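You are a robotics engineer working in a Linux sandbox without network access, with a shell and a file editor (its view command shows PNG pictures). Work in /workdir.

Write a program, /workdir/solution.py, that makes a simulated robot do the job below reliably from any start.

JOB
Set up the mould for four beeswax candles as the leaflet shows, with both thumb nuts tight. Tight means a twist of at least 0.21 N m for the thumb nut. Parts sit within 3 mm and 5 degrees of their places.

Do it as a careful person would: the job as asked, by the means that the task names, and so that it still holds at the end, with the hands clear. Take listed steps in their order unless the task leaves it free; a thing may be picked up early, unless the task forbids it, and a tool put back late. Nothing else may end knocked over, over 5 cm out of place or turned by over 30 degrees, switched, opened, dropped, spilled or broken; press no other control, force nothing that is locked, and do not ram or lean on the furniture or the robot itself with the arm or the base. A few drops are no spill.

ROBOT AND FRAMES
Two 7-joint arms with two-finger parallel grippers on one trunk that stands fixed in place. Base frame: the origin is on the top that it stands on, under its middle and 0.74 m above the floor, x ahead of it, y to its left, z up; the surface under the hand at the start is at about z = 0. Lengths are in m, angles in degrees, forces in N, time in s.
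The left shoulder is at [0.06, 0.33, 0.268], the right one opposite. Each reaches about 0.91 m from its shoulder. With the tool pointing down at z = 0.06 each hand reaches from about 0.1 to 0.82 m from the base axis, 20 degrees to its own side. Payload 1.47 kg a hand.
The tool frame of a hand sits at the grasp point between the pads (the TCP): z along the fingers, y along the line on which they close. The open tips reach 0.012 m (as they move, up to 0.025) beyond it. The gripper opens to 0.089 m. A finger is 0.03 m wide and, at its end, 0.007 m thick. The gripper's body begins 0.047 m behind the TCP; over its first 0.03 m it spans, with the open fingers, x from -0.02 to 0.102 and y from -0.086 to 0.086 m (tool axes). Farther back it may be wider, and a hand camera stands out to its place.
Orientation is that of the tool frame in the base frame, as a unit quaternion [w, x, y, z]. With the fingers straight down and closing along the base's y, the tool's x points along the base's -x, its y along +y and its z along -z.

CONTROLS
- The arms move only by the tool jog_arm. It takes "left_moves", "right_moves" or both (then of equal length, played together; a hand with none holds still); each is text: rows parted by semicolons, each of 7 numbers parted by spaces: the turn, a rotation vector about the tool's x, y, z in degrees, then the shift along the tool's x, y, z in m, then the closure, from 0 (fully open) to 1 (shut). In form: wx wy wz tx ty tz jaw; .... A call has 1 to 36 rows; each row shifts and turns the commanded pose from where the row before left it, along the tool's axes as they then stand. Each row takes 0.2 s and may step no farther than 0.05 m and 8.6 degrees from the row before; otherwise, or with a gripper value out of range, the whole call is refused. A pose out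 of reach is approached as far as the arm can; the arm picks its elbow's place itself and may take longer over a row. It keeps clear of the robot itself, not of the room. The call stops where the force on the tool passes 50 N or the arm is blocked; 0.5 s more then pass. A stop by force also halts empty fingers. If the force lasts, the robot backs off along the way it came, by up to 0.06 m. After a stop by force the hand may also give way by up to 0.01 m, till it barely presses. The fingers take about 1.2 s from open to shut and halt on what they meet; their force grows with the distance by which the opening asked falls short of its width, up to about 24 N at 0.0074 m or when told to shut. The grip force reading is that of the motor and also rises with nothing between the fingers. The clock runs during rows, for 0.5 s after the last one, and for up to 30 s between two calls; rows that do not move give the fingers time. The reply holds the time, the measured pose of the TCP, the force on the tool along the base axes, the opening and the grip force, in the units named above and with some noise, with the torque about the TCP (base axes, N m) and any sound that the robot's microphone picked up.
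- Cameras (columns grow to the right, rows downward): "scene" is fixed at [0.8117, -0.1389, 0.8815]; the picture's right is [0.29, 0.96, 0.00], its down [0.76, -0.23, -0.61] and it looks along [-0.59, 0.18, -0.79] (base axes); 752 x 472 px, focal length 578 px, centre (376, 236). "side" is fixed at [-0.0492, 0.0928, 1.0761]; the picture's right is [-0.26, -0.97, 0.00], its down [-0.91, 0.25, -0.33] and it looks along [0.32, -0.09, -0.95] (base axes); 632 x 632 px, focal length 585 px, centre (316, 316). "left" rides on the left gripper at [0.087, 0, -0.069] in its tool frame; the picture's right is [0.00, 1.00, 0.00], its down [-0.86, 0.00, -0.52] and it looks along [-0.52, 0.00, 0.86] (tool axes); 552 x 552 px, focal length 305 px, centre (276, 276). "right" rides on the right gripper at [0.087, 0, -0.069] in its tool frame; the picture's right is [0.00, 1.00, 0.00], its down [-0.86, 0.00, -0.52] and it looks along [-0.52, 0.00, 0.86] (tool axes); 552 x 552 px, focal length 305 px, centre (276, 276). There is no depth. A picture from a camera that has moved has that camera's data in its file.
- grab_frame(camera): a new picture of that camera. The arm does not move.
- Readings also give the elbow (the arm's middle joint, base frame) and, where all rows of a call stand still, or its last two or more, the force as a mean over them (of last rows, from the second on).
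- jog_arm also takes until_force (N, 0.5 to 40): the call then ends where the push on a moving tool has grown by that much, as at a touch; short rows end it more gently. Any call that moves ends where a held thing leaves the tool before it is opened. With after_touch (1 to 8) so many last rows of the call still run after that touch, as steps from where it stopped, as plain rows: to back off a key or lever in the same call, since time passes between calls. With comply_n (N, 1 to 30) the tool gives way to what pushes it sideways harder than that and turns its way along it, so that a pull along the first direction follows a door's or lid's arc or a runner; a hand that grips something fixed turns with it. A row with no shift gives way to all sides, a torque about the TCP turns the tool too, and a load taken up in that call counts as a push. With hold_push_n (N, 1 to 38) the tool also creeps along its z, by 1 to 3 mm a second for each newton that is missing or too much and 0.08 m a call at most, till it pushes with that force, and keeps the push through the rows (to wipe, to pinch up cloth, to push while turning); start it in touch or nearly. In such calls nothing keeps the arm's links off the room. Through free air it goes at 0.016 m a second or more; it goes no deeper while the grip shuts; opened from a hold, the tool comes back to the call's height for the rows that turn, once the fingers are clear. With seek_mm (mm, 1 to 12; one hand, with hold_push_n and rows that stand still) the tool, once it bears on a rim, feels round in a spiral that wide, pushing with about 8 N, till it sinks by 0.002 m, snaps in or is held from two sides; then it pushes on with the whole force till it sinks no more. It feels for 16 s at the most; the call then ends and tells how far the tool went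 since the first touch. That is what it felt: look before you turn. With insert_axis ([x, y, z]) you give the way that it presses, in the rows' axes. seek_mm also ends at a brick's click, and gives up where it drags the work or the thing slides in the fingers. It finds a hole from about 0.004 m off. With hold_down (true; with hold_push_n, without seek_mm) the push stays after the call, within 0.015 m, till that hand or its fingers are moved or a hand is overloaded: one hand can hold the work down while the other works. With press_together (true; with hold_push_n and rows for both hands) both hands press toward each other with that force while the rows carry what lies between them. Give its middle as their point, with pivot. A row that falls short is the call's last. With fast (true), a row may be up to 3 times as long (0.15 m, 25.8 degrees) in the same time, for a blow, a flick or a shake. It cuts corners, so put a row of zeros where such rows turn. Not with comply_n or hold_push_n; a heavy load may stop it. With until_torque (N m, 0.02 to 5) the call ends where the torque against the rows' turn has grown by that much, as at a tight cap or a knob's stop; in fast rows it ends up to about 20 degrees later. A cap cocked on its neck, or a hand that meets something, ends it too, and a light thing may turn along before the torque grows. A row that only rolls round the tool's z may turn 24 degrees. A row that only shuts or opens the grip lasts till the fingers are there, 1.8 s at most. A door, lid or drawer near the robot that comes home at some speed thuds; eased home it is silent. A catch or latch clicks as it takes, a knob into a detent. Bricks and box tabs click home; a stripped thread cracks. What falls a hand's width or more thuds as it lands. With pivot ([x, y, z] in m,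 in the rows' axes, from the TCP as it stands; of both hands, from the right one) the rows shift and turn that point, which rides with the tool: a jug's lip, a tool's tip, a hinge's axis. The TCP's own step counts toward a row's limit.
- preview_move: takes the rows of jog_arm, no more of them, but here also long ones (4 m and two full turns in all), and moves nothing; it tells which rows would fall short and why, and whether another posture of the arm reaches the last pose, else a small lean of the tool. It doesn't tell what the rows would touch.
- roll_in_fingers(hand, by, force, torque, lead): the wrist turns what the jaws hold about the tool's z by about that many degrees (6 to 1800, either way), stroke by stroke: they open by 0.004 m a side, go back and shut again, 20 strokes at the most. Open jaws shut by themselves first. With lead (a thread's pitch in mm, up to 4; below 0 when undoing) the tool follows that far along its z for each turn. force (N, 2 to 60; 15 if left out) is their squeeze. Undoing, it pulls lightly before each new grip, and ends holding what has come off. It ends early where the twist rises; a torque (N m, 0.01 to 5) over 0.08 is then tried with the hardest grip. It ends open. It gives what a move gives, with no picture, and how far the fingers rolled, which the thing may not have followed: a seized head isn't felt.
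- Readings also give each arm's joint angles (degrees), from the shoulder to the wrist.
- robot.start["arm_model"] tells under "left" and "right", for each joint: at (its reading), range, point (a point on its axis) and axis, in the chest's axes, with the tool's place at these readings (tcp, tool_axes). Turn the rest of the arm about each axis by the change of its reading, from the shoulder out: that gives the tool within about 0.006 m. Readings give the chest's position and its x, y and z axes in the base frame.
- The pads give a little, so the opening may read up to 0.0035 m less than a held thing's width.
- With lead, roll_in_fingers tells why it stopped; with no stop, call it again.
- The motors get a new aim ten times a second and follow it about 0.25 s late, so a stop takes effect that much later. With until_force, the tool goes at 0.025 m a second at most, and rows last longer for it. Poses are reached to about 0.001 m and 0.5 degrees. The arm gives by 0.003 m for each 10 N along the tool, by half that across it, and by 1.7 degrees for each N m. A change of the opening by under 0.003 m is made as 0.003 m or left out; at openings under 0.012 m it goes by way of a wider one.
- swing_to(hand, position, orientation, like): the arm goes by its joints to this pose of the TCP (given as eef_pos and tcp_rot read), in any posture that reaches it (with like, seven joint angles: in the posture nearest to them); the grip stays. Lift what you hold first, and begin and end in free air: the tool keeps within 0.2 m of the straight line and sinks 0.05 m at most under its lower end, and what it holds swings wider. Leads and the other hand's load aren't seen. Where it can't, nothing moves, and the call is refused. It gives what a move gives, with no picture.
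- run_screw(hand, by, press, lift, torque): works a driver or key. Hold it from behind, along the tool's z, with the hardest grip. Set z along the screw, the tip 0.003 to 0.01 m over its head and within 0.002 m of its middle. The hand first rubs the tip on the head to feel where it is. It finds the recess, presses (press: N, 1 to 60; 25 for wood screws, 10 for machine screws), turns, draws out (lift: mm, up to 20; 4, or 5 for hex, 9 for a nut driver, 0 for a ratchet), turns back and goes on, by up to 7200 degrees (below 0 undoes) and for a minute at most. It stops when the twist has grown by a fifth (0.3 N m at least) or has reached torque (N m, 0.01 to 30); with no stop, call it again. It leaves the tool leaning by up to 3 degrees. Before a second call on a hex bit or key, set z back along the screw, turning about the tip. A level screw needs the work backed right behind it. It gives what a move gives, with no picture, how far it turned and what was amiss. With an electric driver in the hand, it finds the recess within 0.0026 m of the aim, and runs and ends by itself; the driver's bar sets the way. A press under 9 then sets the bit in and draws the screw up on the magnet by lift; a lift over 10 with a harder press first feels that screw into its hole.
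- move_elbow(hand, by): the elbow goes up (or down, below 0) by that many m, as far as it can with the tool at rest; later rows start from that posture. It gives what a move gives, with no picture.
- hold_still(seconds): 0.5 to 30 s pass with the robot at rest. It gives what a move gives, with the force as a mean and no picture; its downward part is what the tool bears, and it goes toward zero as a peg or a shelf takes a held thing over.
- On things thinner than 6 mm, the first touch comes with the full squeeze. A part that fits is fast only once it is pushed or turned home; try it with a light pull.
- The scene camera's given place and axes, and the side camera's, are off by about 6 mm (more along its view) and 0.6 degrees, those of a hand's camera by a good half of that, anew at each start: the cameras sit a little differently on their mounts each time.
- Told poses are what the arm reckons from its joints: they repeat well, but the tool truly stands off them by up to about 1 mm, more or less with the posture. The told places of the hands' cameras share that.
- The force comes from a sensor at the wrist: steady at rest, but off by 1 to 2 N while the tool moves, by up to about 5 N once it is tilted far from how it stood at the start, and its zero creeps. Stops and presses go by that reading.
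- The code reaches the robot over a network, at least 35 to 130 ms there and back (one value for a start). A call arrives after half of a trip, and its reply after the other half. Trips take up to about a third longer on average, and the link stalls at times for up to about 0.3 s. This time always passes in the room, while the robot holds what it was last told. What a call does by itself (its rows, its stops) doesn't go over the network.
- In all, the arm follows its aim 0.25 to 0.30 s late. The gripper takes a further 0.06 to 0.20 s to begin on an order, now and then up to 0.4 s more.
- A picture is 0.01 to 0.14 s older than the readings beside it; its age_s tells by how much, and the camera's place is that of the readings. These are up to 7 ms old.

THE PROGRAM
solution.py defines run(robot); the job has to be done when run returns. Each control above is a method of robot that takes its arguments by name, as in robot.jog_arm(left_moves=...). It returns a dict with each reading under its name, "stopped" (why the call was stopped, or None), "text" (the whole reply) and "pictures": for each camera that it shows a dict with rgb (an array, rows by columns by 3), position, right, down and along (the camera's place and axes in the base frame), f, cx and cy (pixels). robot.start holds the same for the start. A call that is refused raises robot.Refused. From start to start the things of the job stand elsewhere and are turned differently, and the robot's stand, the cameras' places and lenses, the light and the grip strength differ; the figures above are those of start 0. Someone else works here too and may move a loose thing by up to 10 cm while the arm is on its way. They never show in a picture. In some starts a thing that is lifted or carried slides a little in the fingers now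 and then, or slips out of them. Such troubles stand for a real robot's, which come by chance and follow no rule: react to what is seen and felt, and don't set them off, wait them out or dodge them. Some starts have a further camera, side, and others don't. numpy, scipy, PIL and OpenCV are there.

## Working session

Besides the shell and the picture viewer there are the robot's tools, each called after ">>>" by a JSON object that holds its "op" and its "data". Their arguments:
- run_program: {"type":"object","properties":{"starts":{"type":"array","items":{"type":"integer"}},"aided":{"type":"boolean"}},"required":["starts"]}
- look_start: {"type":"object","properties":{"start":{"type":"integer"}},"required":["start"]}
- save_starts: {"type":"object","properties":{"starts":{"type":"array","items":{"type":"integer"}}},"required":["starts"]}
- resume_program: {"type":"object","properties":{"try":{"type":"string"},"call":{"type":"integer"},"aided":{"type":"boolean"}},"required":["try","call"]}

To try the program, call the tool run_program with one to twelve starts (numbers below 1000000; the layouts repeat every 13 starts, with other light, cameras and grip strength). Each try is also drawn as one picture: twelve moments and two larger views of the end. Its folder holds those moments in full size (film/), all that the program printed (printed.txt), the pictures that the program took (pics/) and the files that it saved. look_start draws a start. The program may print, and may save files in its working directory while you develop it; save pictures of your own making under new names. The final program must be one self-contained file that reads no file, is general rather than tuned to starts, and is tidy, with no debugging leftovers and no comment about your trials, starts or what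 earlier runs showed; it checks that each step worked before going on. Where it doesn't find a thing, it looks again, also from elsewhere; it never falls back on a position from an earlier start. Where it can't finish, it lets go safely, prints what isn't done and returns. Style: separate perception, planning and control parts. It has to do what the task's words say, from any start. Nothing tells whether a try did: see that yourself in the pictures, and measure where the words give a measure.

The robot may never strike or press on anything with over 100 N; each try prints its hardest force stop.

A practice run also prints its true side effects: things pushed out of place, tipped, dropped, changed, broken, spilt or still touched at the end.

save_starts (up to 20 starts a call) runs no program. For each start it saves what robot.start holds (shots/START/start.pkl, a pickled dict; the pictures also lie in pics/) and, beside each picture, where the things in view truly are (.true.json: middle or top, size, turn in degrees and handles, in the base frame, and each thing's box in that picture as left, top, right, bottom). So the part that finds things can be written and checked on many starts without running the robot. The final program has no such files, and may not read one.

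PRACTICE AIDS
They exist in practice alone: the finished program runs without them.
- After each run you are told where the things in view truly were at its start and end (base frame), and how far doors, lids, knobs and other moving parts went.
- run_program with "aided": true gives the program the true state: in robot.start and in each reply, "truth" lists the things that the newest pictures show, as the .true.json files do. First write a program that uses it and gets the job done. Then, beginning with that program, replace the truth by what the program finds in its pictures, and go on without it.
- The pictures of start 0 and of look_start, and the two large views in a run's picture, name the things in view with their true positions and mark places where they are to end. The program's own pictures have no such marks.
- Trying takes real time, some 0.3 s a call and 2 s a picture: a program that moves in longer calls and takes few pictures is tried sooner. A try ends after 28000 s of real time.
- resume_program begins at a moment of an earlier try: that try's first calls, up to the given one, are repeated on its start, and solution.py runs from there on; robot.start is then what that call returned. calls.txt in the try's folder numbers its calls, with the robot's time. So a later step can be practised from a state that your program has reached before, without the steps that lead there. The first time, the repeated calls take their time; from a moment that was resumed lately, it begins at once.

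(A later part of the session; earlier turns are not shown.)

>>> {"op": "run_program", "data": {"starts": [66,67,68,69,70,71,72,73,74,75,76,77]}}

```text
start 66: the program ran to its end; ended at 334 s after 210 calls; force stops 0; side effects: none; picture: runs/052_start66/film.png
truly, at the start (base frame, m): mould foot middle [0.228, 0.031, 0.063], turned -93.0 degrees; mould tube middle [0.21, -0.184, 0.048], turned -95.0 degrees; wick pin middle [0.361, -0.172, 0.065], turned -95.0 degrees; mould tube middle [0.202, -0.284, 0.048], turned -95.0 degrees; wick pin middle [0.357, -0.222, 0.065], turned -95.0 degrees; mould tube middle [0.289, -0.191, 0.048], turned -95.0 degrees; wick pin middle [0.352, -0.271, 0.065], turned -95.0 degrees; mould tube middle [0.281, -0.29, 0.048], turned -95.0 degrees; wick pin middle [0.349, -0.321, 0.065], turned -95.0 degrees; pouring pan middle [0.338, 0.341, 0.025], turned -83.0 degrees; wick bar middle [0.267, 0.331, 0.021], turned -83.0 degrees; thumb nut middle [0.201, 0.373, 0.015], turned -83.0 degrees; thumb nut middle [0.214, 0.274, 0.015], turned -83.0 degrees; mould leaflet middle [0.579, 0.012, 0.133], turned -82.0 degrees; mould tube board middle [0.27, -0.239, 0.027], turned -95.0 degrees; mould pan board middle [0.279, 0.333, 0.008], turned -83.0 degrees
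truly, at the end (base frame, m): mould foot middle [0.228, 0.031, 0.063], turned -93.0 degrees; mould tube middle [0.226, 0.008, 0.056], turned 129.0 degrees; wick pin middle [0.361, -0.172, 0.065], turned -95.0 degrees; mould tube middle [0.223, -0.041, 0.056], turned 155.0 degrees; wick pin middle [0.357, -0.222, 0.065], turned -95.0 degrees; mould tube middle [0.231, 0.103, 0.056], turned 136.0 degrees; wick pin middle [0.352, -0.271, 0.065], turned -95.0 degrees; mould tube middle [0.228, 0.055, 0.056], turned 162.0 degrees; wick pin middle [0.349, -0.321, 0.065], turned -95.0 degrees; pouring pan middle [0.227, 0.032, 0.105], turned -93.0 degrees; wick bar middle [0.267, 0.331, 0.021], turned -83.0 degrees; thumb nut middle [0.233, 0.314, 0.015], turned -82.0 degrees; thumb nut middle [0.234, 0.145, 0.115], turned -72.0 degrees; mould pan board middle [0.279, 0.333, 0.008], turned -83.0 degrees; checked napkin middle [0.277, 0.571, 0.025], its own corners [[0.246, 0.574, 0.001], [0.306, 0.498, 0.005], [0.352, 0.575, 0.039], [0.188, 0.604, 0.002]], 20% lying open; yellow t-shirt middle [0.287, -0.485, 0.033], its own corners (two of the hem, then the upper outer ends) [[0.29, -0.551, 0.002], [0.292, -0.495, 0.001], [0.385, -0.457, 0.001], [0.209, -0.543, 0.006]], the middle of its top edge [0.293, -0.403, 0.002], 20% lying open
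Stopped: the left arm fell short of a pose. Not done: put the thumb nuts on, tighten the thumb nuts, lay the wick bar on, hang the wick pins in, check the mould.
The left hand could not be taken clear: the left arm fell short of a pose.
end t 333.7

start 67: the program did not end by itself; ended at 78 s after 44 calls; force stops 0; side effects: none; picture: runs/052_start67/film.png
truly, at the start (base frame, m): mould foot middle [0.224, 0.02, 0.063], turned -93.0 degrees; mould tube middle [0.208, -0.18, 0.048], turned -90.0 degrees; wick pin middle [0.358, -0.156, 0.065], turned -90.0 degrees; mould tube middle [0.208, -0.28, 0.048], turned -90.0 degrees; wick pin middle [0.358, -0.206, 0.065], turned -90.0 degrees; mould tube middle [0.288, -0.18, 0.048], turned -90.0 degrees; wick pin middle [0.357, -0.255, 0.065], turned -90.0 degrees; mould tube middle [0.288, -0.28, 0.048], turned -90.0 degrees; wick pin middle [0.357, -0.306, 0.065], turned -90.0 degrees; pouring pan middle [0.349, 0.337, 0.025], turned -85.0 degrees; wick bar middle [0.277, 0.33, 0.021], turned -85.0 degrees; thumb nut middle [0.213, 0.375, 0.015], turned -85.0 degrees; thumb nut middle [0.222, 0.275, 0.015], turned -85.0 degrees; mould leaflet middle [0.568, 0.127, 0.133], turned -80.0 degrees; mould tube board middle [0.273, -0.23, 0.027], turned -90.0 degrees; mould pan board middle [0.289, 0.332, 0.008], turned -85.0 degrees
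truly, at the end (base frame, m): mould foot middle [0.224, 0.02, 0.063], turned -93.0 degrees; mould tube middle [0.208, -0.18, 0.048], turned -90.0 degrees; wick pin middle [0.358, -0.156, 0.065], turned -90.0 degrees; mould tube middle [0.208, -0.28, 0.048], turned -90.0 degrees; wick pin middle [0.358, -0.206, 0.065], turned -90.0 degrees; mould tube middle [0.288, -0.18, 0.048], turned -90.0 degrees; wick pin middle [0.357, -0.255, 0.065], turned -90.0 degrees; mould tube middle [0.288, -0.28, 0.048], turned -90.0 degrees; wick pin middle [0.357, -0.306, 0.065], turned -90.0 degrees; pouring pan middle [0.349, 0.337, 0.025], turned -85.0 degrees; wick bar middle [0.277, 0.33, 0.021], turned -85.0 degrees; thumb nut middle [0.213, 0.375, 0.015], turned -85.0 degrees; thumb nut middle [0.222, 0.275, 0.015], turned -85.0 degrees; mould tube board middle [0.273, -0.23, 0.027], turned -90.0 degrees; mould pan board middle [0.289, 0.332, 0.008], turned -85.0 degrees; checked napkin middle [0.277, 0.571, 0.025], its own corners [[0.246, 0.574, 0.001], [0.306, 0.498, 0.005], [0.352, 0.575, 0.039], [0.188, 0.604, 0.002]], 20% lying open

start 68: the program ran to its end; ended at 1409 s after 801 calls; force stops 0; side effects: none; picture: runs/052_start68/film.png
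truly, at the start (base frame, m): mould foot middle [0.215, 0.025, 0.063], turned -100.0 degrees; mould tube middle [0.22, -0.18, 0.048], turned -91.0 degrees; wick pin middle [0.37, -0.157, 0.065], turned -91.0 degrees; mould tube middle [0.219, -0.28, 0.048], turned -91.0 degrees; wick pin middle [0.37, -0.207, 0.065], turned -91.0 degrees; mould tube middle [0.3, -0.181, 0.048], turned -91.0 degrees; wick pin middle [0.369, -0.257, 0.065], turned -91.0 degrees; mould tube middle [0.299, -0.281, 0.048], turned -91.0 degrees; wick pin middle [0.369, -0.307, 0.065], turned -91.0 degrees; pouring pan middle [0.336, 0.32, 0.025], turned -92.0 degrees; wick bar middle [0.264, 0.322, 0.021], turned -92.0 degrees; thumb nut middle [0.206, 0.374, 0.015], turned -92.0 degrees; thumb nut middle [0.203, 0.274, 0.015], turned -92.0 degrees; mould leaflet middle [0.566, 0.06, 0.133], turned -87.0 degrees; mould pan board middle [0.276, 0.322, 0.008], turned -92.0 degrees; mould tube board middle [0.285, -0.231, 0.027], turned -91.0 degrees
truly, at the end (base frame, m): mould foot middle [0.215, 0.025, 0.063], turned -99.0 degrees; mould tube middle [0.211, 0.002, 0.056], turned 127.0 degrees; wick pin middle [0.203, -0.045, 0.085], turned -120.0 degrees; mould tube middle [0.203, -0.046, 0.056], turned -104.0 degrees; wick pin middle [0.211, 0.002, 0.085], turned -100.0 degrees; mould tube middle [0.227, 0.097, 0.056], turned 138.0 degrees; wick pin middle [0.218, 0.049, 0.085], turned -100.0 degrees; mould tube middle [0.219, 0.048, 0.056], turned -100.0 degrees; wick pin middle [0.226, 0.097, 0.085], turned -100.0 degrees; pouring pan middle [0.216, 0.026, 0.104], turned -99.0 degrees; wick bar middle [0.215, 0.026, 0.119], turned -99.0 degrees; thumb nut middle [0.196, -0.087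, 0.107], turned -148.0 degrees; thumb nut middle [0.234, 0.138, 0.107], turned -93.0 degrees; yellow t-shirt middle [0.287, -0.485, 0.033], its own corners (two of the hem, then the upper outer ends) [[0.29, -0.551, 0.002], [0.292, -0.495, 0.001], [0.385, -0.457, 0.001], [0.209, -0.543, 0.006]], the middle of its top edge [0.293, -0.403, 0.002], 20% lying open; mould pan board middle [0.276, 0.322, 0.008], turned -92.0 degrees; mould tube board middle [0.285, -0.231, 0.027], turned -91.0 degrees
The mould is set up.
end t 1408.8

start 69: the program ran to its end; ended at 1572 s after 924 calls; force stops 1, the hardest at 50 N; side effects: none; picture: runs/052_start69/film.png
truly, at the start (base frame, m): mould foot middle [0.202, 0.024, 0.063], turned -90.0 degrees; mould tube middle [0.207, -0.189, 0.048], turned -86.0 degrees; wick pin middle [0.354, -0.153, 0.065], turned -86.0 degrees; mould tube middle [0.214, -0.288, 0.048], turned -86.0 degrees; wick pin middle [0.358, -0.203, 0.065], turned -86.0 degrees; mould tube middle [0.286, -0.183, 0.048], turned -86.0 degrees; wick pin middle [0.361, -0.252, 0.065], turned -86.0 degrees; mould tube middle [0.294, -0.282, 0.048], turned -86.0 degrees; wick pin middle [0.365, -0.303, 0.065], turned -86.0 degrees; pouring pan middle [0.333, 0.32, 0.025], turned -90.0 degrees; wick bar middle [0.261, 0.32, 0.021], turned -90.0 degrees; thumb nut middle [0.201, 0.37, 0.015], turned -90.0 degrees; thumb nut middle [0.201, 0.27, 0.015], turned -90.0 degrees; mould leaflet middle [0.582, 0.123, 0.133], turned -84.0 degrees; mould pan board middle [0.273, 0.32, 0.008], turned -90.0 degrees; mould tube board middle [0.275, -0.234, 0.027], turned -86.0 degrees
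truly, at the end (base frame, m): mould foot middle [0.202, 0.024, 0.063], turned -90.0 degrees; mould tube middle [0.202, 0.0, 0.056], turned 140.0 degrees; wick pin middle [0.2, -0.05, 0.085], turned -80.0 degrees; mould tube middle [0.201, -0.048, 0.056], turned 168.0 degrees; wick pin middle [0.2, -0.001, 0.085], turned -79.0 degrees; mould tube middle [0.203, 0.096, 0.056], turned 150.0 degrees; wick pin middle [0.2, 0.046, 0.085], turned -80.0 degrees; mould tube middle [0.202, 0.048, 0.056], turned 172.0 degrees; wick pin middle [0.201, 0.095, 0.085], turned -80.0 degrees; pouring pan middle [0.201, 0.023, 0.105], turned -90.0 degrees; wick bar middle [0.201, 0.023, 0.119], turned -90.0 degrees; thumb nut middle [0.202, 0.138, 0.107], turned -109.0 degrees; thumb nut middle [0.201, -0.09, 0.107], turned 126.0 degrees; yellow t-shirt middle [0.287, -0.485, 0.033], its own corners (two of the hem, then the upper outer ends) [[0.29, -0.551, 0.002], [0.292, -0.495, 0.001], [0.385, -0.457, 0.001], [0.209, -0.542, 0.006]], the middle of its top edge [0.293, -0.403, 0.002], 20% lying open; mould pan board middle [0.273, 0.32, 0.008], turned -90.0 degrees; mould tube board middle [0.275, -0.234, 0.027], turned -86.0 degrees
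The mould is set up.
end t 1572.1

start 70: the program ran to its end; ended at 992 s after 631 calls; force stops 0; side effects: none; picture: runs/052_start70/film.png
truly, at the start (base frame, m): mould foot middle [0.204, 0.029, 0.063], turned -91.0 degrees; mould tube middle [0.208, -0.18, 0.048], turned -90.0 degrees; wick pin middle [0.358, -0.156, 0.065], turned -90.0 degrees; mould tube middle [0.208, -0.28, 0.048], turned -90.0 degrees; wick pin middle [0.358, -0.206, 0.065], turned -90.0 degrees; mould tube middle [0.288, -0.18, 0.048], turned -90.0 degrees; wick pin middle [0.357, -0.255, 0.065], turned -90.0 degrees; mould tube middle [0.288, -0.28, 0.048], turned -90.0 degrees; wick pin middle [0.357, -0.306, 0.065], turned -90.0 degrees; pouring pan middle [0.328, 0.326, 0.025], turned -91.0 degrees; wick bar middle [0.256, 0.327, 0.021], turned -91.0 degrees; thumb nut middle [0.197, 0.377, 0.015], turned -91.0 degrees; thumb nut middle [0.196, 0.277, 0.015], turned -91.0 degrees; mould pan board middle [0.268, 0.326, 0.008], turned -91.0 degrees; mould leaflet middle [0.589, 0.036, 0.133], turned -92.0 degrees; mould tube board middle [0.273, -0.23, 0.027], turned -90.0 degrees
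truly, at the end (base frame, m): mould foot middle [0.204, 0.029, 0.063], turned -91.0 degrees; mould tube middle [0.204, 0.005, 0.056], turned 132.0 degrees; wick pin middle [0.202, -0.043, 0.085], turned -92.0 degrees; mould tube middle [0.203, -0.043, 0.056], turned 160.0 degrees; wick pin middle [0.203, 0.005, 0.085], turned -92.0 degrees; mould tube middle [0.206, 0.102, 0.056], turned 145.0 degrees; wick pin middle [0.204, 0.053, 0.085], turned -91.0 degrees; mould tube middle [0.205, 0.054, 0.056], turned 165.0 degrees; wick pin middle [0.205, 0.101, 0.085], turned -91.0 degrees; pouring pan middle [0.205, 0.03, 0.104], turned -91.0 degrees; wick bar middle [0.204, 0.029, 0.119], turned -91.0 degrees; thumb nut middle [0.202, -0.085, 0.107], turned -144.0 degrees; thumb nut middle [0.206, 0.143, 0.107], turned -77.0 degrees; yellow t-shirt middle [0.287, -0.485, 0.033], its own corners (two of the hem, then the upper outer ends) [[0.29, -0.551, 0.002], [0.292, -0.495, 0.001], [0.385, -0.457, 0.001], [0.209, -0.543, 0.006]], the middle of its top edge [0.293, -0.403, 0.002], 20% lying open; mould pan board middle [0.268, 0.326, 0.008], turned -91.0 degrees; mould tube board middle [0.272, -0.231, 0.027], turned -90.0 degrees
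The mould is set up.
end t 992.2

start 71: the program ran to its end; ended at 1042 s after 629 calls; force stops 0; side effects: none; picture: runs/052_start71/film.png
truly, at the start (base frame, m): mould foot middle [0.208, 0.029, 0.063], turned -98.0 degrees; mould tube middle [0.218, -0.183, 0.048], turned -93.0 degrees; wick pin middle [0.369, -0.167, 0.065], turned -93.0 degrees; mould tube middle [0.212, -0.282, 0.048], turned -93.0 degrees; wick pin middle [0.366, -0.217, 0.065], turned -93.0 degrees; mould tube middle [0.298, -0.187, 0.048], turned -93.0 degrees; wick pin middle [0.363, -0.266, 0.065], turned -93.0 degrees; mould tube middle [0.292, -0.287, 0.048], turned -93.0 degrees; wick pin middle [0.36, -0.317, 0.065], turned -93.0 degrees; pouring pan middle [0.333, 0.32, 0.025], turned -90.0 degrees; wick bar middle [0.261, 0.32, 0.021], turned -90.0 degrees; thumb nut middle [0.201, 0.37, 0.015], turned -90.0 degrees; thumb nut middle [0.201, 0.27, 0.015], turned -90.0 degrees; mould leaflet middle [0.558, 0.004, 0.133], turned -99.0 degrees; mould pan board middle [0.273, 0.32, 0.008], turned -90.0 degrees; mould tube board middle [0.28, -0.236, 0.027], turned -93.0 degrees
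truly, at the end (base frame, m): mould foot middle [0.209, 0.029, 0.063], turned -98.0 degrees; mould tube middle [0.206, 0.005, 0.056], turned 126.0 degrees; wick pin middle [0.199, -0.043, 0.085], turned -104.0 degrees; mould tube middle [0.2, -0.042, 0.056], turned 152.0 degrees; wick pin middle [0.206, 0.004, 0.085], turned -113.0 degrees; mould tube middle [0.219, 0.1, 0.056], turned 138.0 degrees; wick pin middle [0.211, 0.051, 0.085], turned -105.0 degrees; mould tube middle [0.212, 0.053, 0.056], turned 157.0 degrees; wick pin middle [0.217, 0.099, 0.085], turned -112.0 degrees; pouring pan middle [0.209, 0.029, 0.104], turned -98.0 degrees; wick bar middle [0.208, 0.028, 0.119], turned -97.0 degrees; thumb nut middle [0.194, -0.084, 0.107], turned -132.0 degrees; thumb nut middle [0.224, 0.142, 0.107], turned -112.0 degrees; yellow t-shirt middle [0.287, -0.485, 0.033], its own corners (two of the hem, then the upper outer ends) [[0.29, -0.551, 0.002], [0.292, -0.495, 0.001], [0.385, -0.457, 0.001], [0.209, -0.543, 0.006]], the middle of its top edge [0.293, -0.403, 0.002], 20% lying open; mould pan board middle [0.273, 0.32, 0.008], turned -90.0 degrees; mould tube board middle [0.28, -0.237, 0.027], turned -93.0 degrees
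The mould is set up.
end t 1041.8

start 72: the program ran to its end; ended at 997 s after 629 calls; force stops 0; side effects: none; picture: runs/052_start72/film.png
truly, at the start (base frame, m): mould foot middle [0.217, 0.025, 0.063], turned -87.0 degrees; mould tube middle [0.208, -0.18, 0.048], turned -90.0 degrees; wick pin middle [0.358, -0.156, 0.065], turned -90.0 degrees; mould tube middle [0.208, -0.28, 0.048], turned -90.0 degrees; wick pin middle [0.358, -0.206, 0.065], turned -90.0 degrees; mould tube middle [0.288, -0.18, 0.048], turned -90.0 degrees; wick pin middle [0.357, -0.255, 0.065], turned -90.0 degrees; mould tube middle [0.288, -0.28, 0.048], turned -90.0 degrees; wick pin middle [0.357, -0.306, 0.065], turned -90.0 degrees; pouring pan middle [0.336, 0.333, 0.025], turned -86.0 degrees; wick bar middle [0.264, 0.329, 0.021], turned -86.0 degrees; thumb nut middle [0.201, 0.375, 0.015], turned -86.0 degrees; thumb nut middle [0.207, 0.275, 0.015], turned -86.0 degrees; mould leaflet middle [0.577, -0.032, 0.133], turned -83.0 degrees; mould tube board middle [0.273, -0.23, 0.027], turned -90.0 degrees; mould pan board middle [0.276, 0.33, 0.008], turned -86.0 degrees
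truly, at the end (base frame, m): mould foot middle [0.218, 0.026, 0.063], turned -86.0 degrees; mould tube middle [0.219, 0.002, 0.056], turned 138.0 degrees; wick pin middle [0.222, -0.046, 0.085], turned -87.0 degrees; mould tube middle [0.223, -0.046, 0.056], turned 166.0 degrees; wick pin middle [0.219, 0.002, 0.085], turned -87.0 degrees; mould tube middle [0.213, 0.098, 0.056], turned 150.0 degrees; wick pin middle [0.215, 0.049, 0.085], turned -87.0 degrees; mould tube middle [0.216, 0.05, 0.056], turned 170.0 degrees; wick pin middle [0.212, 0.097, 0.085], turned -86.0 degrees; pouring pan middle [0.217, 0.026, 0.104], turned -86.0 degrees; wick bar middle [0.217, 0.025, 0.119], turned -86.0 degrees; thumb nut middle [0.225, -0.088, 0.107], turned -113.0 degrees; thumb nut middle [0.21, 0.139, 0.107], turned -110.0 degrees; yellow t-shirt middle [0.287, -0.485, 0.033], its own corners (two of the hem, then the upper outer ends) [[0.29, -0.551, 0.002], [0.292, -0.495, 0.001], [0.385, -0.457, 0.001], [0.209, -0.543, 0.006]], the middle of its top edge [0.293, -0.403, 0.002], 20% lying open; mould pan board middle [0.276, 0.33, 0.008], turned -86.0 degrees; mould tube board middle [0.273, -0.231, 0.027], turned -90.0 degrees
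The mould is set up.
end t 997.1

start 73: the program ran to its end; ended at 1038 s after 654 calls; force stops 0; side effects: none; picture: runs/052_start73/film.png
truly, at the start (base frame, m): mould foot middle [0.217, 0.024, 0.063], turned -89.0 degrees; mould tube middle [0.208, -0.18, 0.048], turned -90.0 degrees; wick pin middle [0.358, -0.156, 0.065], turned -90.0 degrees; mould tube middle [0.208, -0.28, 0.048], turned -90.0 degrees; wick pin middle [0.358, -0.206, 0.065], turned -90.0 degrees; mould tube middle [0.288, -0.18, 0.048], turned -90.0 degrees; wick pin middle [0.357, -0.255, 0.065], turned -90.0 degrees; mould tube middle [0.288, -0.28, 0.048], turned -90.0 degrees; wick pin middle [0.357, -0.306, 0.065], turned -90.0 degrees; pouring pan middle [0.34, 0.318, 0.025], turned -89.0 degrees; wick bar middle [0.268, 0.317, 0.021], turned -89.0 degrees; thumb nut middle [0.208, 0.367, 0.015], turned -89.0 degrees; thumb nut middle [0.209, 0.267, 0.015], turned -89.0 degrees; mould leaflet middle [0.582, -0.058, 0.133], turned -82.0 degrees; mould tube board middle [0.273, -0.23, 0.027], turned -90.0 degrees; mould pan board middle [0.28, 0.318, 0.008], turned -89.0 degrees
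truly, at the end (base frame, m): mould foot middle [0.217, 0.024, 0.063], turned -89.0 degrees; mould tube middle [0.217, 0.0, 0.056], turned 136.0 degrees; wick pin middle [0.218, -0.049, 0.085], turned -91.0 degrees; mould tube middle [0.217, -0.048, 0.056], turned 163.0 degrees; wick pin middle [0.218, -0.001, 0.085], turned -89.0 degrees; mould tube middle [0.216, 0.096, 0.056], turned 147.0 degrees; wick pin middle [0.217, 0.047, 0.085], turned -90.0 degrees; mould tube middle [0.216, 0.048, 0.056], turned 166.0 degrees; wick pin middle [0.216, 0.095, 0.085], turned -89.0 degrees; pouring pan middle [0.217, 0.024, 0.104], turned -90.0 degrees; wick bar middle [0.217, 0.023, 0.119], turned -89.0 degrees; thumb nut middle [0.218, -0.09, 0.107], turned -146.0 degrees; thumb nut middle [0.215, 0.138, 0.107], turned -75.0 degrees; yellow t-shirt middle [0.287, -0.485, 0.033], its own corners (two of the hem, then the upper outer ends) [[0.29, -0.551, 0.002], [0.292, -0.495, 0.001], [0.385, -0.457, 0.001], [0.209, -0.543, 0.006]], the middle of its top edge [0.293, -0.403, 0.002], 20% lying open; mould pan board middle [0.28, 0.318, 0.008], turned -89.0 degrees; mould tube board middle [0.273, -0.23, 0.027], turned -90.0 degrees
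The mould is set up.
end t 1037.8

start 74: the program ran to its end; ended at 869 s after 654 calls; force stops 0; side effects: none; picture: runs/052_start74/film.png
truly, at the start (base frame, m): mould foot middle [0.23, 0.023, 0.063], turned -81.0 degrees; mould tube middle [0.208, -0.18, 0.048], turned -90.0 degrees; wick pin middle [0.358, -0.156, 0.065], turned -90.0 degrees; mould tube middle [0.208, -0.28, 0.048], turned -90.0 degrees; wick pin middle [0.358, -0.206, 0.065], turned -90.0 degrees; mould tube middle [0.288, -0.18, 0.048], turned -90.0 degrees; wick pin middle [0.357, -0.255, 0.065], turned -90.0 degrees; mould tube middle [0.288, -0.28, 0.048], turned -90.0 degrees; wick pin middle [0.357, -0.306, 0.065], turned -90.0 degrees; pouring pan middle [0.339, 0.333, 0.025], turned -84.0 degrees; wick bar middle [0.267, 0.325, 0.021], turned -84.0 degrees; thumb nut middle [0.202, 0.369, 0.015], turned -84.0 degrees; thumb nut middle [0.212, 0.27, 0.015], turned -84.0 degrees; mould pan board middle [0.279, 0.327, 0.008], turned -84.0 degrees; mould leaflet middle [0.59, 0.029, 0.133], turned -87.0 degrees; mould tube board middle [0.273, -0.23, 0.027], turned -90.0 degrees
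truly, at the end (base frame, m): mould foot middle [0.23, 0.023, 0.063], turned -81.0 degrees; mould tube middle [0.233, 0.0, 0.056], turned 144.0 degrees; wick pin middle [0.241, -0.049, 0.085], turned -96.0 degrees; mould tube middle [0.241, -0.048, 0.056], turned 173.0 degrees; wick pin middle [0.234, -0.001, 0.085], turned -81.0 degrees; mould tube middle [0.218, 0.094, 0.056], turned 155.0 degrees; wick pin middle [0.226, 0.046, 0.085], turned -81.0 degrees; mould tube middle [0.226, 0.047, 0.056], turned 176.0 degrees; wick pin middle [0.219, 0.093, 0.085], turned -81.0 degrees; pouring pan middle [0.23, 0.024, 0.104], turned -81.0 degrees; wick bar middle [0.23, 0.022, 0.119], turned -81.0 degrees; thumb nut middle [0.248, -0.089, 0.107], turned -132.0 degrees; thumb nut middle [0.212, 0.136, 0.107], turned -66.0 degrees; yellow t-shirt middle [0.287, -0.485, 0.033], its own corners (two of the hem, then the upper outer ends) [[0.29, -0.551, 0.002], [0.292, -0.495, 0.001], [0.385, -0.457, 0.001], [0.209, -0.543, 0.006]], the middle of its top edge [0.293, -0.403, 0.002], 20% lying open; mould pan board middle [0.279, 0.327, 0.008], turned -84.0 degrees; mould tube board middle [0.272, -0.23, 0.027], turned -90.0 degrees
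The mould is set up.
end t 868.9

start 75: the program ran to its end; ended at 1064 s after 656 calls; force stops 0; side effects: none; picture: runs/052_start75/film.png
truly, at the start (base frame, m): mould foot middle [0.229, 0.02, 0.063], turned -92.0 degrees; mould tube middle [0.208, -0.18, 0.048], turned -90.0 degrees; wick pin middle [0.358, -0.156, 0.065], turned -90.0 degrees; mould tube middle [0.208, -0.28, 0.048], turned -90.0 degrees; wick pin middle [0.358, -0.206, 0.065], turned -90.0 degrees; mould tube middle [0.288, -0.18, 0.048], turned -90.0 degrees; wick pin middle [0.357, -0.255, 0.065], turned -90.0 degrees; mould tube middle [0.288, -0.28, 0.048], turned -90.0 degrees; wick pin middle [0.357, -0.306, 0.065], turned -90.0 degrees; pouring pan middle [0.342, 0.337, 0.025], turned -86.0 degrees; wick bar middle [0.27, 0.332, 0.021], turned -86.0 degrees; thumb nut middle [0.206, 0.377, 0.015], turned -86.0 degrees; thumb nut middle [0.214, 0.277, 0.015], turned -86.0 degrees; mould leaflet middle [0.601, 0.128, 0.133], turned -89.0 degrees; mould pan board middle [0.282, 0.333, 0.008], turned -86.0 degrees; mould tube board middle [0.273, -0.23, 0.027], turned -90.0 degrees
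truly, at the end (base frame, m): mould foot middle [0.229, 0.02, 0.063], turned -92.0 degrees; mould tube middle [0.228, -0.003, 0.056], turned 133.0 degrees; wick pin middle [0.226, -0.052, 0.085], turned -92.0 degrees; mould tube middle [0.227, -0.051, 0.056], turned 160.0 degrees; wick pin middle [0.227, -0.005, 0.085], turned -91.0 degrees; mould tube middle [0.232, 0.092, 0.056], turned 146.0 degrees; wick pin middle [0.228, 0.043, 0.085], turned -91.0 degrees; mould tube middle [0.229, 0.044, 0.056], turned 166.0 degrees; wick pin middle [0.23, 0.091, 0.085], turned -99.0 degrees; pouring pan middle [0.229, 0.021, 0.104], turned -92.0 degrees; wick bar middle [0.228, 0.02, 0.119], turned -92.0 degrees; thumb nut middle [0.225, -0.094, 0.107], turned -114.0 degrees; thumb nut middle [0.232, 0.134, 0.107], turned -98.0 degrees; yellow t-shirt middle [0.287, -0.485, 0.033], its own corners (two of the hem, then the upper outer ends) [[0.29, -0.551, 0.002], [0.292, -0.495, 0.001], [0.385, -0.457, 0.001], [0.209, -0.543, 0.006]], the middle of its top edge [0.293, -0.403, 0.002], 20% lying open; mould pan board middle [0.282, 0.333, 0.008], turned -86.0 degrees; mould tube board middle [0.273, -0.231, 0.027], turned -90.0 degrees
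The mould is set up.
end t 1064.2

start 76: the program ran to its end; ended at 1053 s after 664 calls; force stops 0; side effects: none; picture: runs/052_start76/film.png
truly, at the start (base frame, m): mould foot middle [0.218, 0.033, 0.063], turned -90.0 degrees; mould tube middle [0.211, -0.187, 0.048], turned -86.0 degrees; wick pin middle [0.358, -0.152, 0.065], turned -86.0 degrees; mould tube middle [0.218, -0.287, 0.048], turned -86.0 degrees; wick pin middle [0.362, -0.201, 0.065], turned -86.0 degrees; mould tube middle [0.29, -0.181, 0.048], turned -86.0 degrees; wick pin middle [0.365, -0.251, 0.065], turned -86.0 degrees; mould tube middle [0.298, -0.281, 0.048], turned -86.0 degrees; wick pin middle [0.37, -0.301, 0.065], turned -86.0 degrees; pouring pan middle [0.333, 0.32, 0.025], turned -90.0 degrees; wick bar middle [0.261, 0.32, 0.021], turned -90.0 degrees; thumb nut middle [0.201, 0.37, 0.015], turned -90.0 degrees; thumb nut middle [0.201, 0.27, 0.015], turned -90.0 degrees; mould leaflet middle [0.591, 0.008, 0.133], turned -90.0 degrees; mould tube board middle [0.279, -0.232, 0.027], turned -86.0 degrees; mould pan board middle [0.273, 0.32, 0.008], turned -90.0 degrees
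truly, at the end (base frame, m): mould foot middle [0.217, 0.033, 0.063], turned -90.0 degrees; mould tube middle [0.218, 0.01, 0.056], turned 140.0 degrees; wick pin middle [0.217, -0.04, 0.085], turned -79.0 degrees; mould tube middle [0.218, -0.038, 0.056], turned 167.0 degrees; wick pin middle [0.217, 0.008, 0.085], turned -78.0 degrees; mould tube middle [0.218, 0.106, 0.056], turned 152.0 degrees; wick pin middle [0.216, 0.057, 0.085], turned -80.0 degrees; mould tube middle [0.218, 0.058, 0.056], turned 171.0 degrees; wick pin middle [0.216, 0.105, 0.085], turned -81.0 degrees; pouring pan middle [0.218, 0.034, 0.104], turned -90.0 degrees; wick bar middle [0.217, 0.033, 0.119], turned -90.0 degrees; thumb nut middle [0.217, -0.081, 0.107], turned -143.0 degrees; thumb nut middle [0.217, 0.147, 0.107], turned -79.0 degrees; yellow t-shirt middle [0.287, -0.485, 0.033], its own corners (two of the hem, then the upper outer ends) [[0.29, -0.551, 0.002], [0.292, -0.495, 0.001], [0.385, -0.457, 0.001], [0.209, -0.543, 0.006]], the middle of its top edge [0.293, -0.403, 0.002], 20% lying open; mould pan board middle [0.273, 0.32, 0.008], turned -90.0 degrees; mould tube board middle [0.279, -0.232, 0.027], turned -86.0 degrees
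The mould is set up.
end t 1053.5

start 77: the program ran to its end; ended at 1345 s after 889 calls; force stops 0; side effects: none; picture: runs/052_start77/film.png
truly, at the start (base frame, m): mould foot middle [0.215, 0.02, 0.063], turned -86.0 degrees; mould tube middle [0.208, -0.18, 0.048], turned -90.0 degrees; wick pin middle [0.358, -0.156, 0.065], turned -90.0 degrees; mould tube middle [0.208, -0.28, 0.048], turned -90.0 degrees; wick pin middle [0.358, -0.206, 0.065], turned -90.0 degrees; mould tube middle [0.288, -0.18, 0.048], turned -90.0 degrees; wick pin middle [0.357, -0.255, 0.065], turned -90.0 degrees; mould tube middle [0.288, -0.28, 0.048], turned -90.0 degrees; wick pin middle [0.358, -0.306, 0.065], turned -90.0 degrees; pouring pan middle [0.341, 0.332, 0.025], turned -85.0 degrees; wick bar middle [0.269, 0.325, 0.021], turned -85.0 degrees; thumb nut middle [0.205, 0.37, 0.015], turned -85.0 degrees; thumb nut middle [0.214, 0.27, 0.015], turned -85.0 degrees; mould leaflet middle [0.576, 0.018, 0.133], turned -82.0 degrees; mould pan board middle [0.281, 0.326, 0.008], turned -85.0 degrees; mould tube board middle [0.273, -0.23, 0.027], turned -90.0 degrees
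truly, at the end (base frame, m): mould foot middle [0.215, 0.02, 0.063], turned -86.0 degrees; mould tube middle [0.218, -0.004, 0.056], turned -24.0 degrees; wick pin middle [0.219, -0.053, 0.085], turned -105.0 degrees; mould tube middle [0.22, -0.052, 0.056], turned 166.0 degrees; wick pin middle [0.216, -0.004, 0.085], turned -86.0 degrees; mould tube middle [0.207, 0.091, 0.057], turned 146.0 degrees; wick pin middle [0.213, 0.043, 0.085], turned -86.0 degrees; mould tube middle [0.213, 0.044, 0.056], turned 168.0 degrees; wick pin middle [0.209, 0.092, 0.086], turned -86.0 degrees; pouring pan middle [0.216, 0.019, 0.105], turned -86.0 degrees; wick bar middle [0.214, 0.019, 0.119], turned -86.0 degrees; thumb nut middle [0.223, -0.094, 0.107], turned 128.0 degrees; thumb nut middle [0.206, 0.133, 0.108], turned -64.0 degrees; yellow t-shirt middle [0.287, -0.485, 0.033], its own corners (two of the hem, then the upper outer ends) [[0.29, -0.551, 0.002], [0.292, -0.495, 0.001], [0.385, -0.457, 0.001], [0.209, -0.542, 0.006]], the middle of its top edge [0.293, -0.403, 0.002], 20% lying open; mould pan board middle [0.281, 0.326, 0.008], turned -85.0 degrees; mould tube board middle [0.273, -0.23, 0.027], turned -90.0 degrees
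The mould is set up.
end t 1345.2
```

```bash
cd /workdir; ls -la runs/052_start67; cat runs/052_start67/printed.txt; tail -3 runs/052_start67/calls.txt; free -m; nproc; dmesg 2>/dev/null | tail -5; echo ==66; tail -45 runs/052_start66/trace.txt | grep -v "^ \|File" | cut -c1-200 | head -40
```

```text
total 1832
drwxr-xr-x   4 agent agent    4096 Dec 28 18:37 .
drwxr-xr-x 126 agent agent    4096 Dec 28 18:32 ..
-rw-r--r--   1 agent agent     854 Jan  1  1970 calls.txt
drwxr-xr-x   2 agent agent    4096 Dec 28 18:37 film
-rw-r--r--   1 agent agent 1751477 Jan  1  1970 film.png
drwxr-xr-x   2 agent agent    4096 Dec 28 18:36 pics
-rw-r--r--   1 agent agent       0 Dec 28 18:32 printed.txt
-rw-r--r--   1 agent agent   99461 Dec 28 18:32 solution.py
42 74.8 s grab_frame
43 77.5 s swing_to
44 77.7 s grab_frame
               total        used        free      shared  buff/cache   available
Mem:            3984         366        3244          13         611        3618
Swap:              0           0           0
2
==66
<run_path>.Unfinished: the left arm fell short of a pose

t318 p46 REACH left <204.2 372.8 76.8|176.4 25.4 -12.2>
t318 p46 miss [ -61.9  -18.3 -113.6] [0. 0. 0.]
t318 p46 SETBACK the left arm fell short of a pose
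t319 p46 REACH left <204.2 372.8 76.8|176.4 25.4 -12.2>
t319 p46 miss [ -61.9  -18.4 -113.6] [0. 0. 0.]
t319 p46 SETBACK the left arm fell short of a pose
t320 p46 REACH left <204.2 372.8 76.8|176.4 25.4 -12.2>
t320 p46 miss [ -61.9  -18.4 -113.6] [0. 0. 0.]
t320 p46 SETBACK the left arm fell short of a pose
t321 p46 REACH left <204.2 372.8 76.8|176.4 25.4 -12.2>
t321 p46 miss [ -61.9  -18.4 -113.6] [0. 0. 0.]
t321 p46 SETBACK the left arm fell short of a pose
t322 p46 REACH left <204.2 372.8 76.8|176.4 25.4 -12.2>
t322 p46 miss [ -61.9  -18.4 -113.6] [0. 0. 0.]
t322 p46 SETBACK the left arm fell short of a pose
t323 p46 REACH left <204.2 372.8 76.8|176.4 25.4 -12.2>
t323 p46 miss [ -61.9  -18.4 -113.6] [0. 0. 0.]
t323 p46 SETBACK the left arm fell short of a pose
t324 p46 REACH left <204.2 372.8 76.8|176.4 25.4 -12.2>
t324 p46 miss [ -61.9  -18.4 -113.6] [0. 0. 0.]
t324 p46 SETBACK the left arm fell short of a pose
t326 p46 REACH left <204.2 372.8 76.8|176.4 25.4 -12.2>
t326 p46 miss [ -61.9  -18.4 -113.6] [0. 0. 0.]
t326 p46 SETBACK the left arm fell short of a pose
t327 p46 REACH left <204.2 372.8 76.8|176.4 25.4 -12.2>
t327 p46 miss [ -61.9  -18.4 -113.6] [0. 0. 0.]
t327 p46 SETBACK the left arm fell short of a pose
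t328 p46 REACH left <204.2 372.8 76.8|176.4 25.4 -12.2>
t328 p46 miss [ -61.9  -18.4 -113.6] [0. 0. 0.]
t328 p46 SETBACK the left arm fell short of a pose
t329 p46 REACH left <204.2 372.8 76.8|176.4 25.4 -12.2>
t329 p46 miss [ -61.9  -18.4 -113.6] [0. 0. 0.]
t329 p46 SETBACK the left arm fell short of a pose
t330 p46 REACH left <204.2 372.8 76.8|176.4 25.4 -12.2>
t330 p46 miss [ -61.9  -18.4 -113.6] [0. 0. 0.]
t330 p46 SETBACK the left arm fell short of a pose
t332 p46 REACH left <204.2 372.8 76.8|176.4 25.4 -12.2>
t332 p46 miss [ -61.9  -18.4 -113.6] [0. 0. 0.]
```

```bash
cd /workdir; for s in 69 77; do echo == $s; grep -E "SETBACK|STOP|p[0-9]+ nut |tighten|SOUND|pushed" runs/052_start$s/trace.txt | cut -c1-190; done
```

```text
== 69
t282 p43 STOP left <257.1 246.1 192.7|-174.8 34.8 12.2> stopped in row 5 (left hand): the held thing left the tool; the commanded pose is now the measured one
t282 p43 SOUND heard thud
t282 p43 SETBACK the thumb nut slipped out of the fingers
t346 p52 SETBACK the fingers missed the thumb nut
t505 p71 STOP left <205.1 137.1 135.0|179.4 -0.4 -11.5> stopped in row 3 (left hand): it sank and bears again, or is held from two sides; the commanded pose is now the measured one
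t772 p105 nut 107.5 121.3 1620
t877 p105 nut 107.5 115.6 334
t908 p105 nut 107.5 114.4 -13
t923 p105 STOP left <201.4 140.6 140.6|0.4 180.0 0.2> stopped in row 5 (left hand): the force on the tool passed its limit at 50 N (the readings are from after the stop); the commanded pose 
t923 p105 SETBACK the left arm was stopped: stopped in row 5 (left hand): the force on the tool passed its limit at 50 N (the readings are from after the stop); the commanded pose is now the
t924 p105 STOP left <201.6 142.1 179.0|0.0 180.0 -0.4> stopped in row 2 (left hand): the held thing left the tool; the commanded pose is now the measured one
t924 p105 SETBACK the left arm was stopped: stopped in row 2 (left hand): the held thing left the tool; the commanded pose is now the measured one
t956 p107 nut 109.6 121.7 1620
t1062 p107 nut 109.6 116.4 145
t1094 p107 tighten 107.6 False 165 -0.01 0 1 3 4 4 4 3 4 3 2 4 3
t1123 p107 tighten 107.4 True 126 -0.01 0 3 1 3 5 6 6 15 17 20 22 22 28 29
t1160 p107 tighten 109.9 False 165 0 0 3 5 5 4 5 6 5 5 5 4 8
t1199 p107 tighten 109.4 False 165.5 0 0 1 8 7 8 5 10 8 11 10 13 10 11 12 12 12 10 11 14 13 11 13
t1267 p107 tighten 109.2 False 168 0 0 -1 -9 9 10 10 8 12 13 12 6 13 14 14 15 15 3 14 15 12 13 17 13 12 13 12 13 14 12 13 15 10 9 8 13 17 11 10 12 11 15 15 17 14 19 18 14 13 19
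t1308 p107 tighten 108.4 True 80.5 0 0 21 18 18 21 22 18 18 19 19 16 12 8 4 -13 -5 -10 23 17 28 19 20 26 29
t1338 p107 tighten 107.3 True 14 -0.003 0 27 21 17 12
t1369 p107 tighten 108.5 True 24.5 0 0 25 23 27 21 19 15 12
== 77
t131 p22 STOP right <327.3 -208.0 247.7|179.0 -17.1 -0.2> stopped (right hand): the held thing left the tool; the commanded pose is now the measured one
t131 p22 SOUND heard thud
t131 p22 SETBACK the tube slipped out of the fingers
t227 p37 STOP right <210.2 -176.9 235.2|-166.0 -69.3 -0.4> stopped in row 5 (right hand): the held thing left the tool; the commanded pose is now the measured one
t227 p37 SOUND heard thud
t227 p37 SETBACK the tube slipped out of the fingers
t456 p70 STOP left <208.0 133.2 134.2|179.3 6.3 -6.5> stopped in row 3 (left hand): it sank and bears again, or is held from two sides; the commanded pose is now the measured one
t470 p73 STOP left <247.9 381.6 152.5|176.9 23.6 -12.2> stopped in row 4 (left hand): the held thing left the tool; the commanded pose is now the measured one
t470 p73 SETBACK the thumb nut slipped out of the fingers
t541 p82 STOP left <286.3 390.6 169.4|156.2 80.7 -11.8> stopped (left hand): the held thing left the tool; the commanded pose is now the measured one
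t541 p82 SOUND heard thud
t541 p82 SETBACK the thumb nut slipped out of the fingers
t594 p90 STOP left <446.3 274.9 71.7|170.6 32.1 -30.7> stopped in row 6 (left hand): the arm was blocked; the commanded pose is now the measured one
t594 p90 SETBACK the left arm was stopped: stopped in row 6 (left hand): the arm was blocked; the commanded pose is now the measured one
t776 p115 nut 108 121.8 1620
t864 p115 nut 108 116 286
t887 p115 nut 108 115.3 84
t903 p115 nut 109.5 121.8 1620
t987 p115 nut 109.5 116.3 153
t1002 p115 nut 109.5 115.7 -20
t1026 p115 tighten 108.5 False 165 0.007 0 3 2 2 0 2 3 3 2 3 3 3
t1046 p115 tighten 108.6 False 165 0.007 0 2 0 1 1 4 4 4 5 8 9 11
t1070 p115 tighten 108 True 79 0.007 0 -4 13 17 18 15 15 23 18 16 19 22 21 21 28 24 31
t1093 p115 tighten 109.5 True 44 0 0 -3 31 21 26 25 35
t1115 p115 tighten 107.8 True 17.5 0 0 23 27 22 17 14
t1134 p115 tighten 109.3 True 7 0.007 0 37 36
t1144 p116 SETBACK the wick bar is no longer where it was
```

```bash
cd /workdir; echo ==66; grep -n "" runs/052_start66/trace.txt | sed -n '/took thumb/,$p' | grep -v " see " | cut -c1-200 | head -42; echo ==69; sed -n '/^t282/,/^t930/p' runs/052_start69/trace.txt | grep -E "seated|down|entry|took|SETBACK|miss |mould|nut |plan" | cut -c1-170 | tail -60
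```

```text
==66
69:t268 p42 took thumb nut left <216.8 272.9 34.7|-176.2 31.7 7.5> 25.9 27.6
70:t272 p43 hold <-0.0 -0.0 -0.1|0.0 -1.2 -0.0> 1.22
71:t272 p43 mould <1.7 -0.7 0.0|0.0 0.0 -0.1> 0.87
72:t276 p44 hold <-0.0 0.0 0.1|0.0 -0.4 0.0> 1.25
73:t276 p44 mould <-1.1 0.8 0.0|0.0 0.0 -0.1> 0.81
74:t279 p44 lined up <-0.0 -0.4 20.8|0.0 -0.2 -0.3>
75:t281 p44 entry True <-0.6 -0.2 -3.8|-0.0 0.0 -0.3>
76:t290 p44 STOP left <236.0 144.8 134.3|179.8 -6.7 -5.6> stopped in row 3 (left hand): it sank and bears again, or is held from two sides; the commanded pose is now the measured one
77:t292 p44 down True -0.1 [ 0.4 -0.1  0.4]
78:t295 p45 seated thumb nut <0.4 0.7 0.7|0.0 0.0 -0.7> 0.79 0.76
79:t295 p45 CK 6 6
80:t295 p45 plan  nut:uprR[201 372  15]t0e1.02h1.0 [left 0.027 0.0015 0 197 8 0 False]
82:t302 p46 SETBACK the thumb nut is no longer where it was
83:t304 p46 REACH left <204.2 372.8 76.9|176.4 25.4 -12.2>
84:t304 p46 miss [ -61.9  -18.5 -113.4] [ 0.2 -0.1 -0.2]
85:t304 p46 SETBACK the left arm fell short of a pose
86:t305 p46 REACH left <204.2 372.8 76.9|176.4 25.4 -12.2>
87:t305 p46 miss [ -61.9  -18.4 -113.5] [0. 0. 0.]
88:t305 p46 SETBACK the left arm fell short of a pose
89:t306 p46 REACH left <204.2 372.8 76.8|176.4 25.4 -12.2>
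90:t306 p46 miss [ -61.9  -18.4 -113.6] [0. 0. 0.]
91:t306 p46 SETBACK the left arm fell short of a pose
92:t307 p46 REACH left <204.2 372.8 76.8|176.4 25.4 -12.2>
93:t307 p46 miss [ -61.9  -18.4 -113.6] [0. 0. 0.]
94:t307 p46 SETBACK the left arm fell short of a pose
95:t308 p46 REACH left <204.2 372.8 76.8|176.4 25.4 -12.2>
96:t308 p46 miss [ -61.9  -18.4 -113.6] [0. 0. 0.]
97:t308 p46 SETBACK the left arm fell short of a pose
98:t309 p46 REACH left <204.2 372.8 76.8|176.4 25.4 -12.2>
99:t309 p46 miss [ -61.9  -18.4 -113.6] [0. 0. 0.]
100:t309 p46 SETBACK the left arm fell short of a pose
101:t310 p46 REACH left <204.2 372.8 76.8|176.4 25.4 -12.2>
102:t310 p46 miss [ -61.9  -18.4 -113.6] [0. 0. 0.]
103:t310 p46 SETBACK the left arm fell short of a pose
104:t311 p46 REACH left <204.2 372.8 76.8|176.4 25.4 -12.2>
105:t311 p46 miss [ -61.9  -18.4 -113.6] [0. 0. 0.]
106:t311 p46 SETBACK the left arm fell short of a pose
107:t312 p46 REACH left <204.2 372.8 76.8|176.4 25.4 -12.2>
108:t312 p46 miss [ -61.9  -18.4 -113.6] [0. 0. 0.]
109:t312 p46 SETBACK the left arm fell short of a pose
110:t314 p46 REACH left <204.2 372.8 76.8|176.4 25.4 -12.2>
111:t314 p46 miss [ -61.9  -18.4 -113.6] [0. 0. 0.]
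==69
t730 p101 mould <0.1 -0.1 0.0|0.0 0.0 -0.5> 0.8
t733 p102 mould <-0.6 -0.3 0.0|0.0 0.0 0.3> 0.87
t738 p102 entry False <0.1 0.2 -5.6|-0.2 -0.1 -0.1>
t740 p102 down True 0.5 [ 0.2 -0.7  0. ]
t743 p103 seated thumb nut <0.7 0.2 0.8|0.0 0.0 0.7> 0.82 0.79
t752 p105 mould <0.4 0.4 0.0|0.0 0.0 -0.0> 0.86
t772 p105 nut 107.5 121.3 1620
t877 p105 nut 107.5 115.6 334
t880 p105 miss [ 0.1 -0.2 -0.4] [-0.2 -0.5  0.5]
t908 p105 nut 107.5 114.4 -13
t923 p105 SETBACK the left arm was stopped: stopped in row 5 (left hand): the force on the tool passed its limit at 50 N (the readings are from after the stop); the comma
t924 p105 SETBACK the left arm was stopped: stopped in row 2 (left hand): the held thing left the tool; the commanded pose is now the measured one
t936 p107 mould <0.4 -0.9 0.0|0.0 0.0 -0.0> 0.82
t956 p107 nut 109.6 121.7 1620
t1062 p107 nut 109.6 116.4 145
t1100 p107 miss [-1.1 -0.7  0.2] [ 0.1  0.3 -0.2]
t1373 p107 plan  bar:uprR[262 320  21]t0e1.11h1.0 [left 0.018 -0.005 0 180 0 0 False]
t1388 p109 took wick bar left <260.8 318.6 36.3|127.2 127.2 -0.2> 18.1 27.5
t1393 p110 mould <1.1 -0.1 0.0|0.0 0.0 0.3> 0.79
t1397 p111 mould <0.6 -0.3 0.0|0.0 0.0 -0.2> 0.94
t1402 p111 entry True <-0.2 0.9 -0.6|0.1 -0.1 -0.3>
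t1403 p112 mould <0.1 -0.0 0.0|0.0 0.0 0.1> 0.91
t1408 p112 entry True <0.6 0.2 -0.5|-0.1 -0.0 -0.0>
t1410 p113 mould <-0.0 -0.0 0.0|0.0 0.0 -0.1> 0.95
t1415 p113 entry False <-0.3 0.4 -6.5|0.1 -0.0 -0.2>
t1416 p113 down True 0 [ 0.4 -0.3  0.3]
t1420 p114 seated wick bar <-0.3 0.7 -0.4|0.0 0.0 -0.3> 1.13 0.98
t1420 p114 plan  pin:uprR[ 354 -154   65]t0e0.61h0.7 [right 0.015 0.092 0 90 0 0 False]
t1435 p116 took wick pin right <353.9 -154.0 125.3|-127.3 127.1 0.4> 14.9 27.8
t1438 p117 mould <-1.8 1.8 0.0|0.0 0.0 -0.3> 0.81
t1442 p118 mould <0.9 -1.1 0.0|0.0 0.0 -0.1> 0.89
t1447 p118 entry False <-0.2 0.7 -6.1|0.2 -0.0 0.2>
t1452 p118 down True 4 [ 0.3 -0.9  0.1]
t1455 p119 seated wick pin <0.2 -0.0 -0.4|0.0 0.0 -0.0> 0.84 0.76
t1455 p119 plan  pin:uprR[ 357 -203   65]t0e0.56h0.9 [right 0.015 0.092 0 90 0 0 False]
t1468 p121 took wick pin right <357.6 -203.6 124.9|127.2 -127.2 -0.2> 14.9 28.1
t1472 p122 mould <-0.4 0.1 0.0|0.0 0.0 0.1> 0.78
t1476 p123 mould <0.3 -0.6 0.0|0.0 0.0 0.2> 0.89
t1481 p123 entry False <0.2 -0.0 -6.4|-0.0 -0.0 0.3>
t1486 p123 down True 4.3 [-0.1 -0.9  0.3]
t1489 p124 seated wick pin <-0.7 0.2 -0.3|0.0 0.0 -0.7> 0.77 0.85
t1489 p124 plan  pin:uprR[ 360 -252   65]t0e0.76h1.0 [right 0.015 0.092 0 90 0 0 False]
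t1501 p126 took wick pin right <360.1 -252.2 125.2|127.2 -127.2 -0.2> 14.9 28.0
t1506 p127 mould <-0.2 0.7 0.0|0.0 0.0 -0.1> 0.77
t1510 p128 mould <0.1 -0.7 0.0|0.0 0.0 0.2> 0.8
t1515 p128 entry False <0.2 0.1 -5.9|0.1 -0.1 0.3>
t1520 p128 down True 3.8 [ 0.2 -0.9  0.8]
t1523 p129 seated wick pin <0.2 -0.6 -0.1|0.0 0.0 -0.7> 0.82 0.91
t1523 p129 plan  pin:uprR[ 365 -303   65]t0e0.72h0.9 [right 0.015 0.092 0 90 0 0 False]
t1535 p131 took wick pin right <365.2 -303.7 124.7|-127.2 127.2 -0.2> 14.9 27.5
t1541 p132 mould <0.1 0.4 0.0|0.0 0.0 -0.1> 0.78
t1544 p133 mould <0.6 -0.6 0.0|0.0 0.0 0.1> 0.84
t1549 p133 entry False <-0.2 0.1 -5.4|-0.1 0.0 -0.1>
t1554 p133 down True 4.7 [ 0.  -1.   0.1]
t1557 p134 seated wick pin <-1.5 0.4 -0.1|0.0 0.0 -0.7> 0.66 0.85
t1566 p136 mould <-0.9 0.3 0.0|0.0 0.0 -0.0> 0.73
t1566 p136 seated wick pin <0.6 -0.6 0.7|0.0 0.0 0.7> 0.73 0.88
t1566 p136 seated wick pin <0.2 -0.6 0.6|0.0 0.0 0.0> 0.76 0.83
t1566 p136 seated wick pin <1.0 -0.6 0.8|0.0 0.0 -0.7> 0.76 0.8
t1566 p136 seated wick pin <-0.0 0.1 0.5|0.0 0.0 0.3> 0.71 0.84
```

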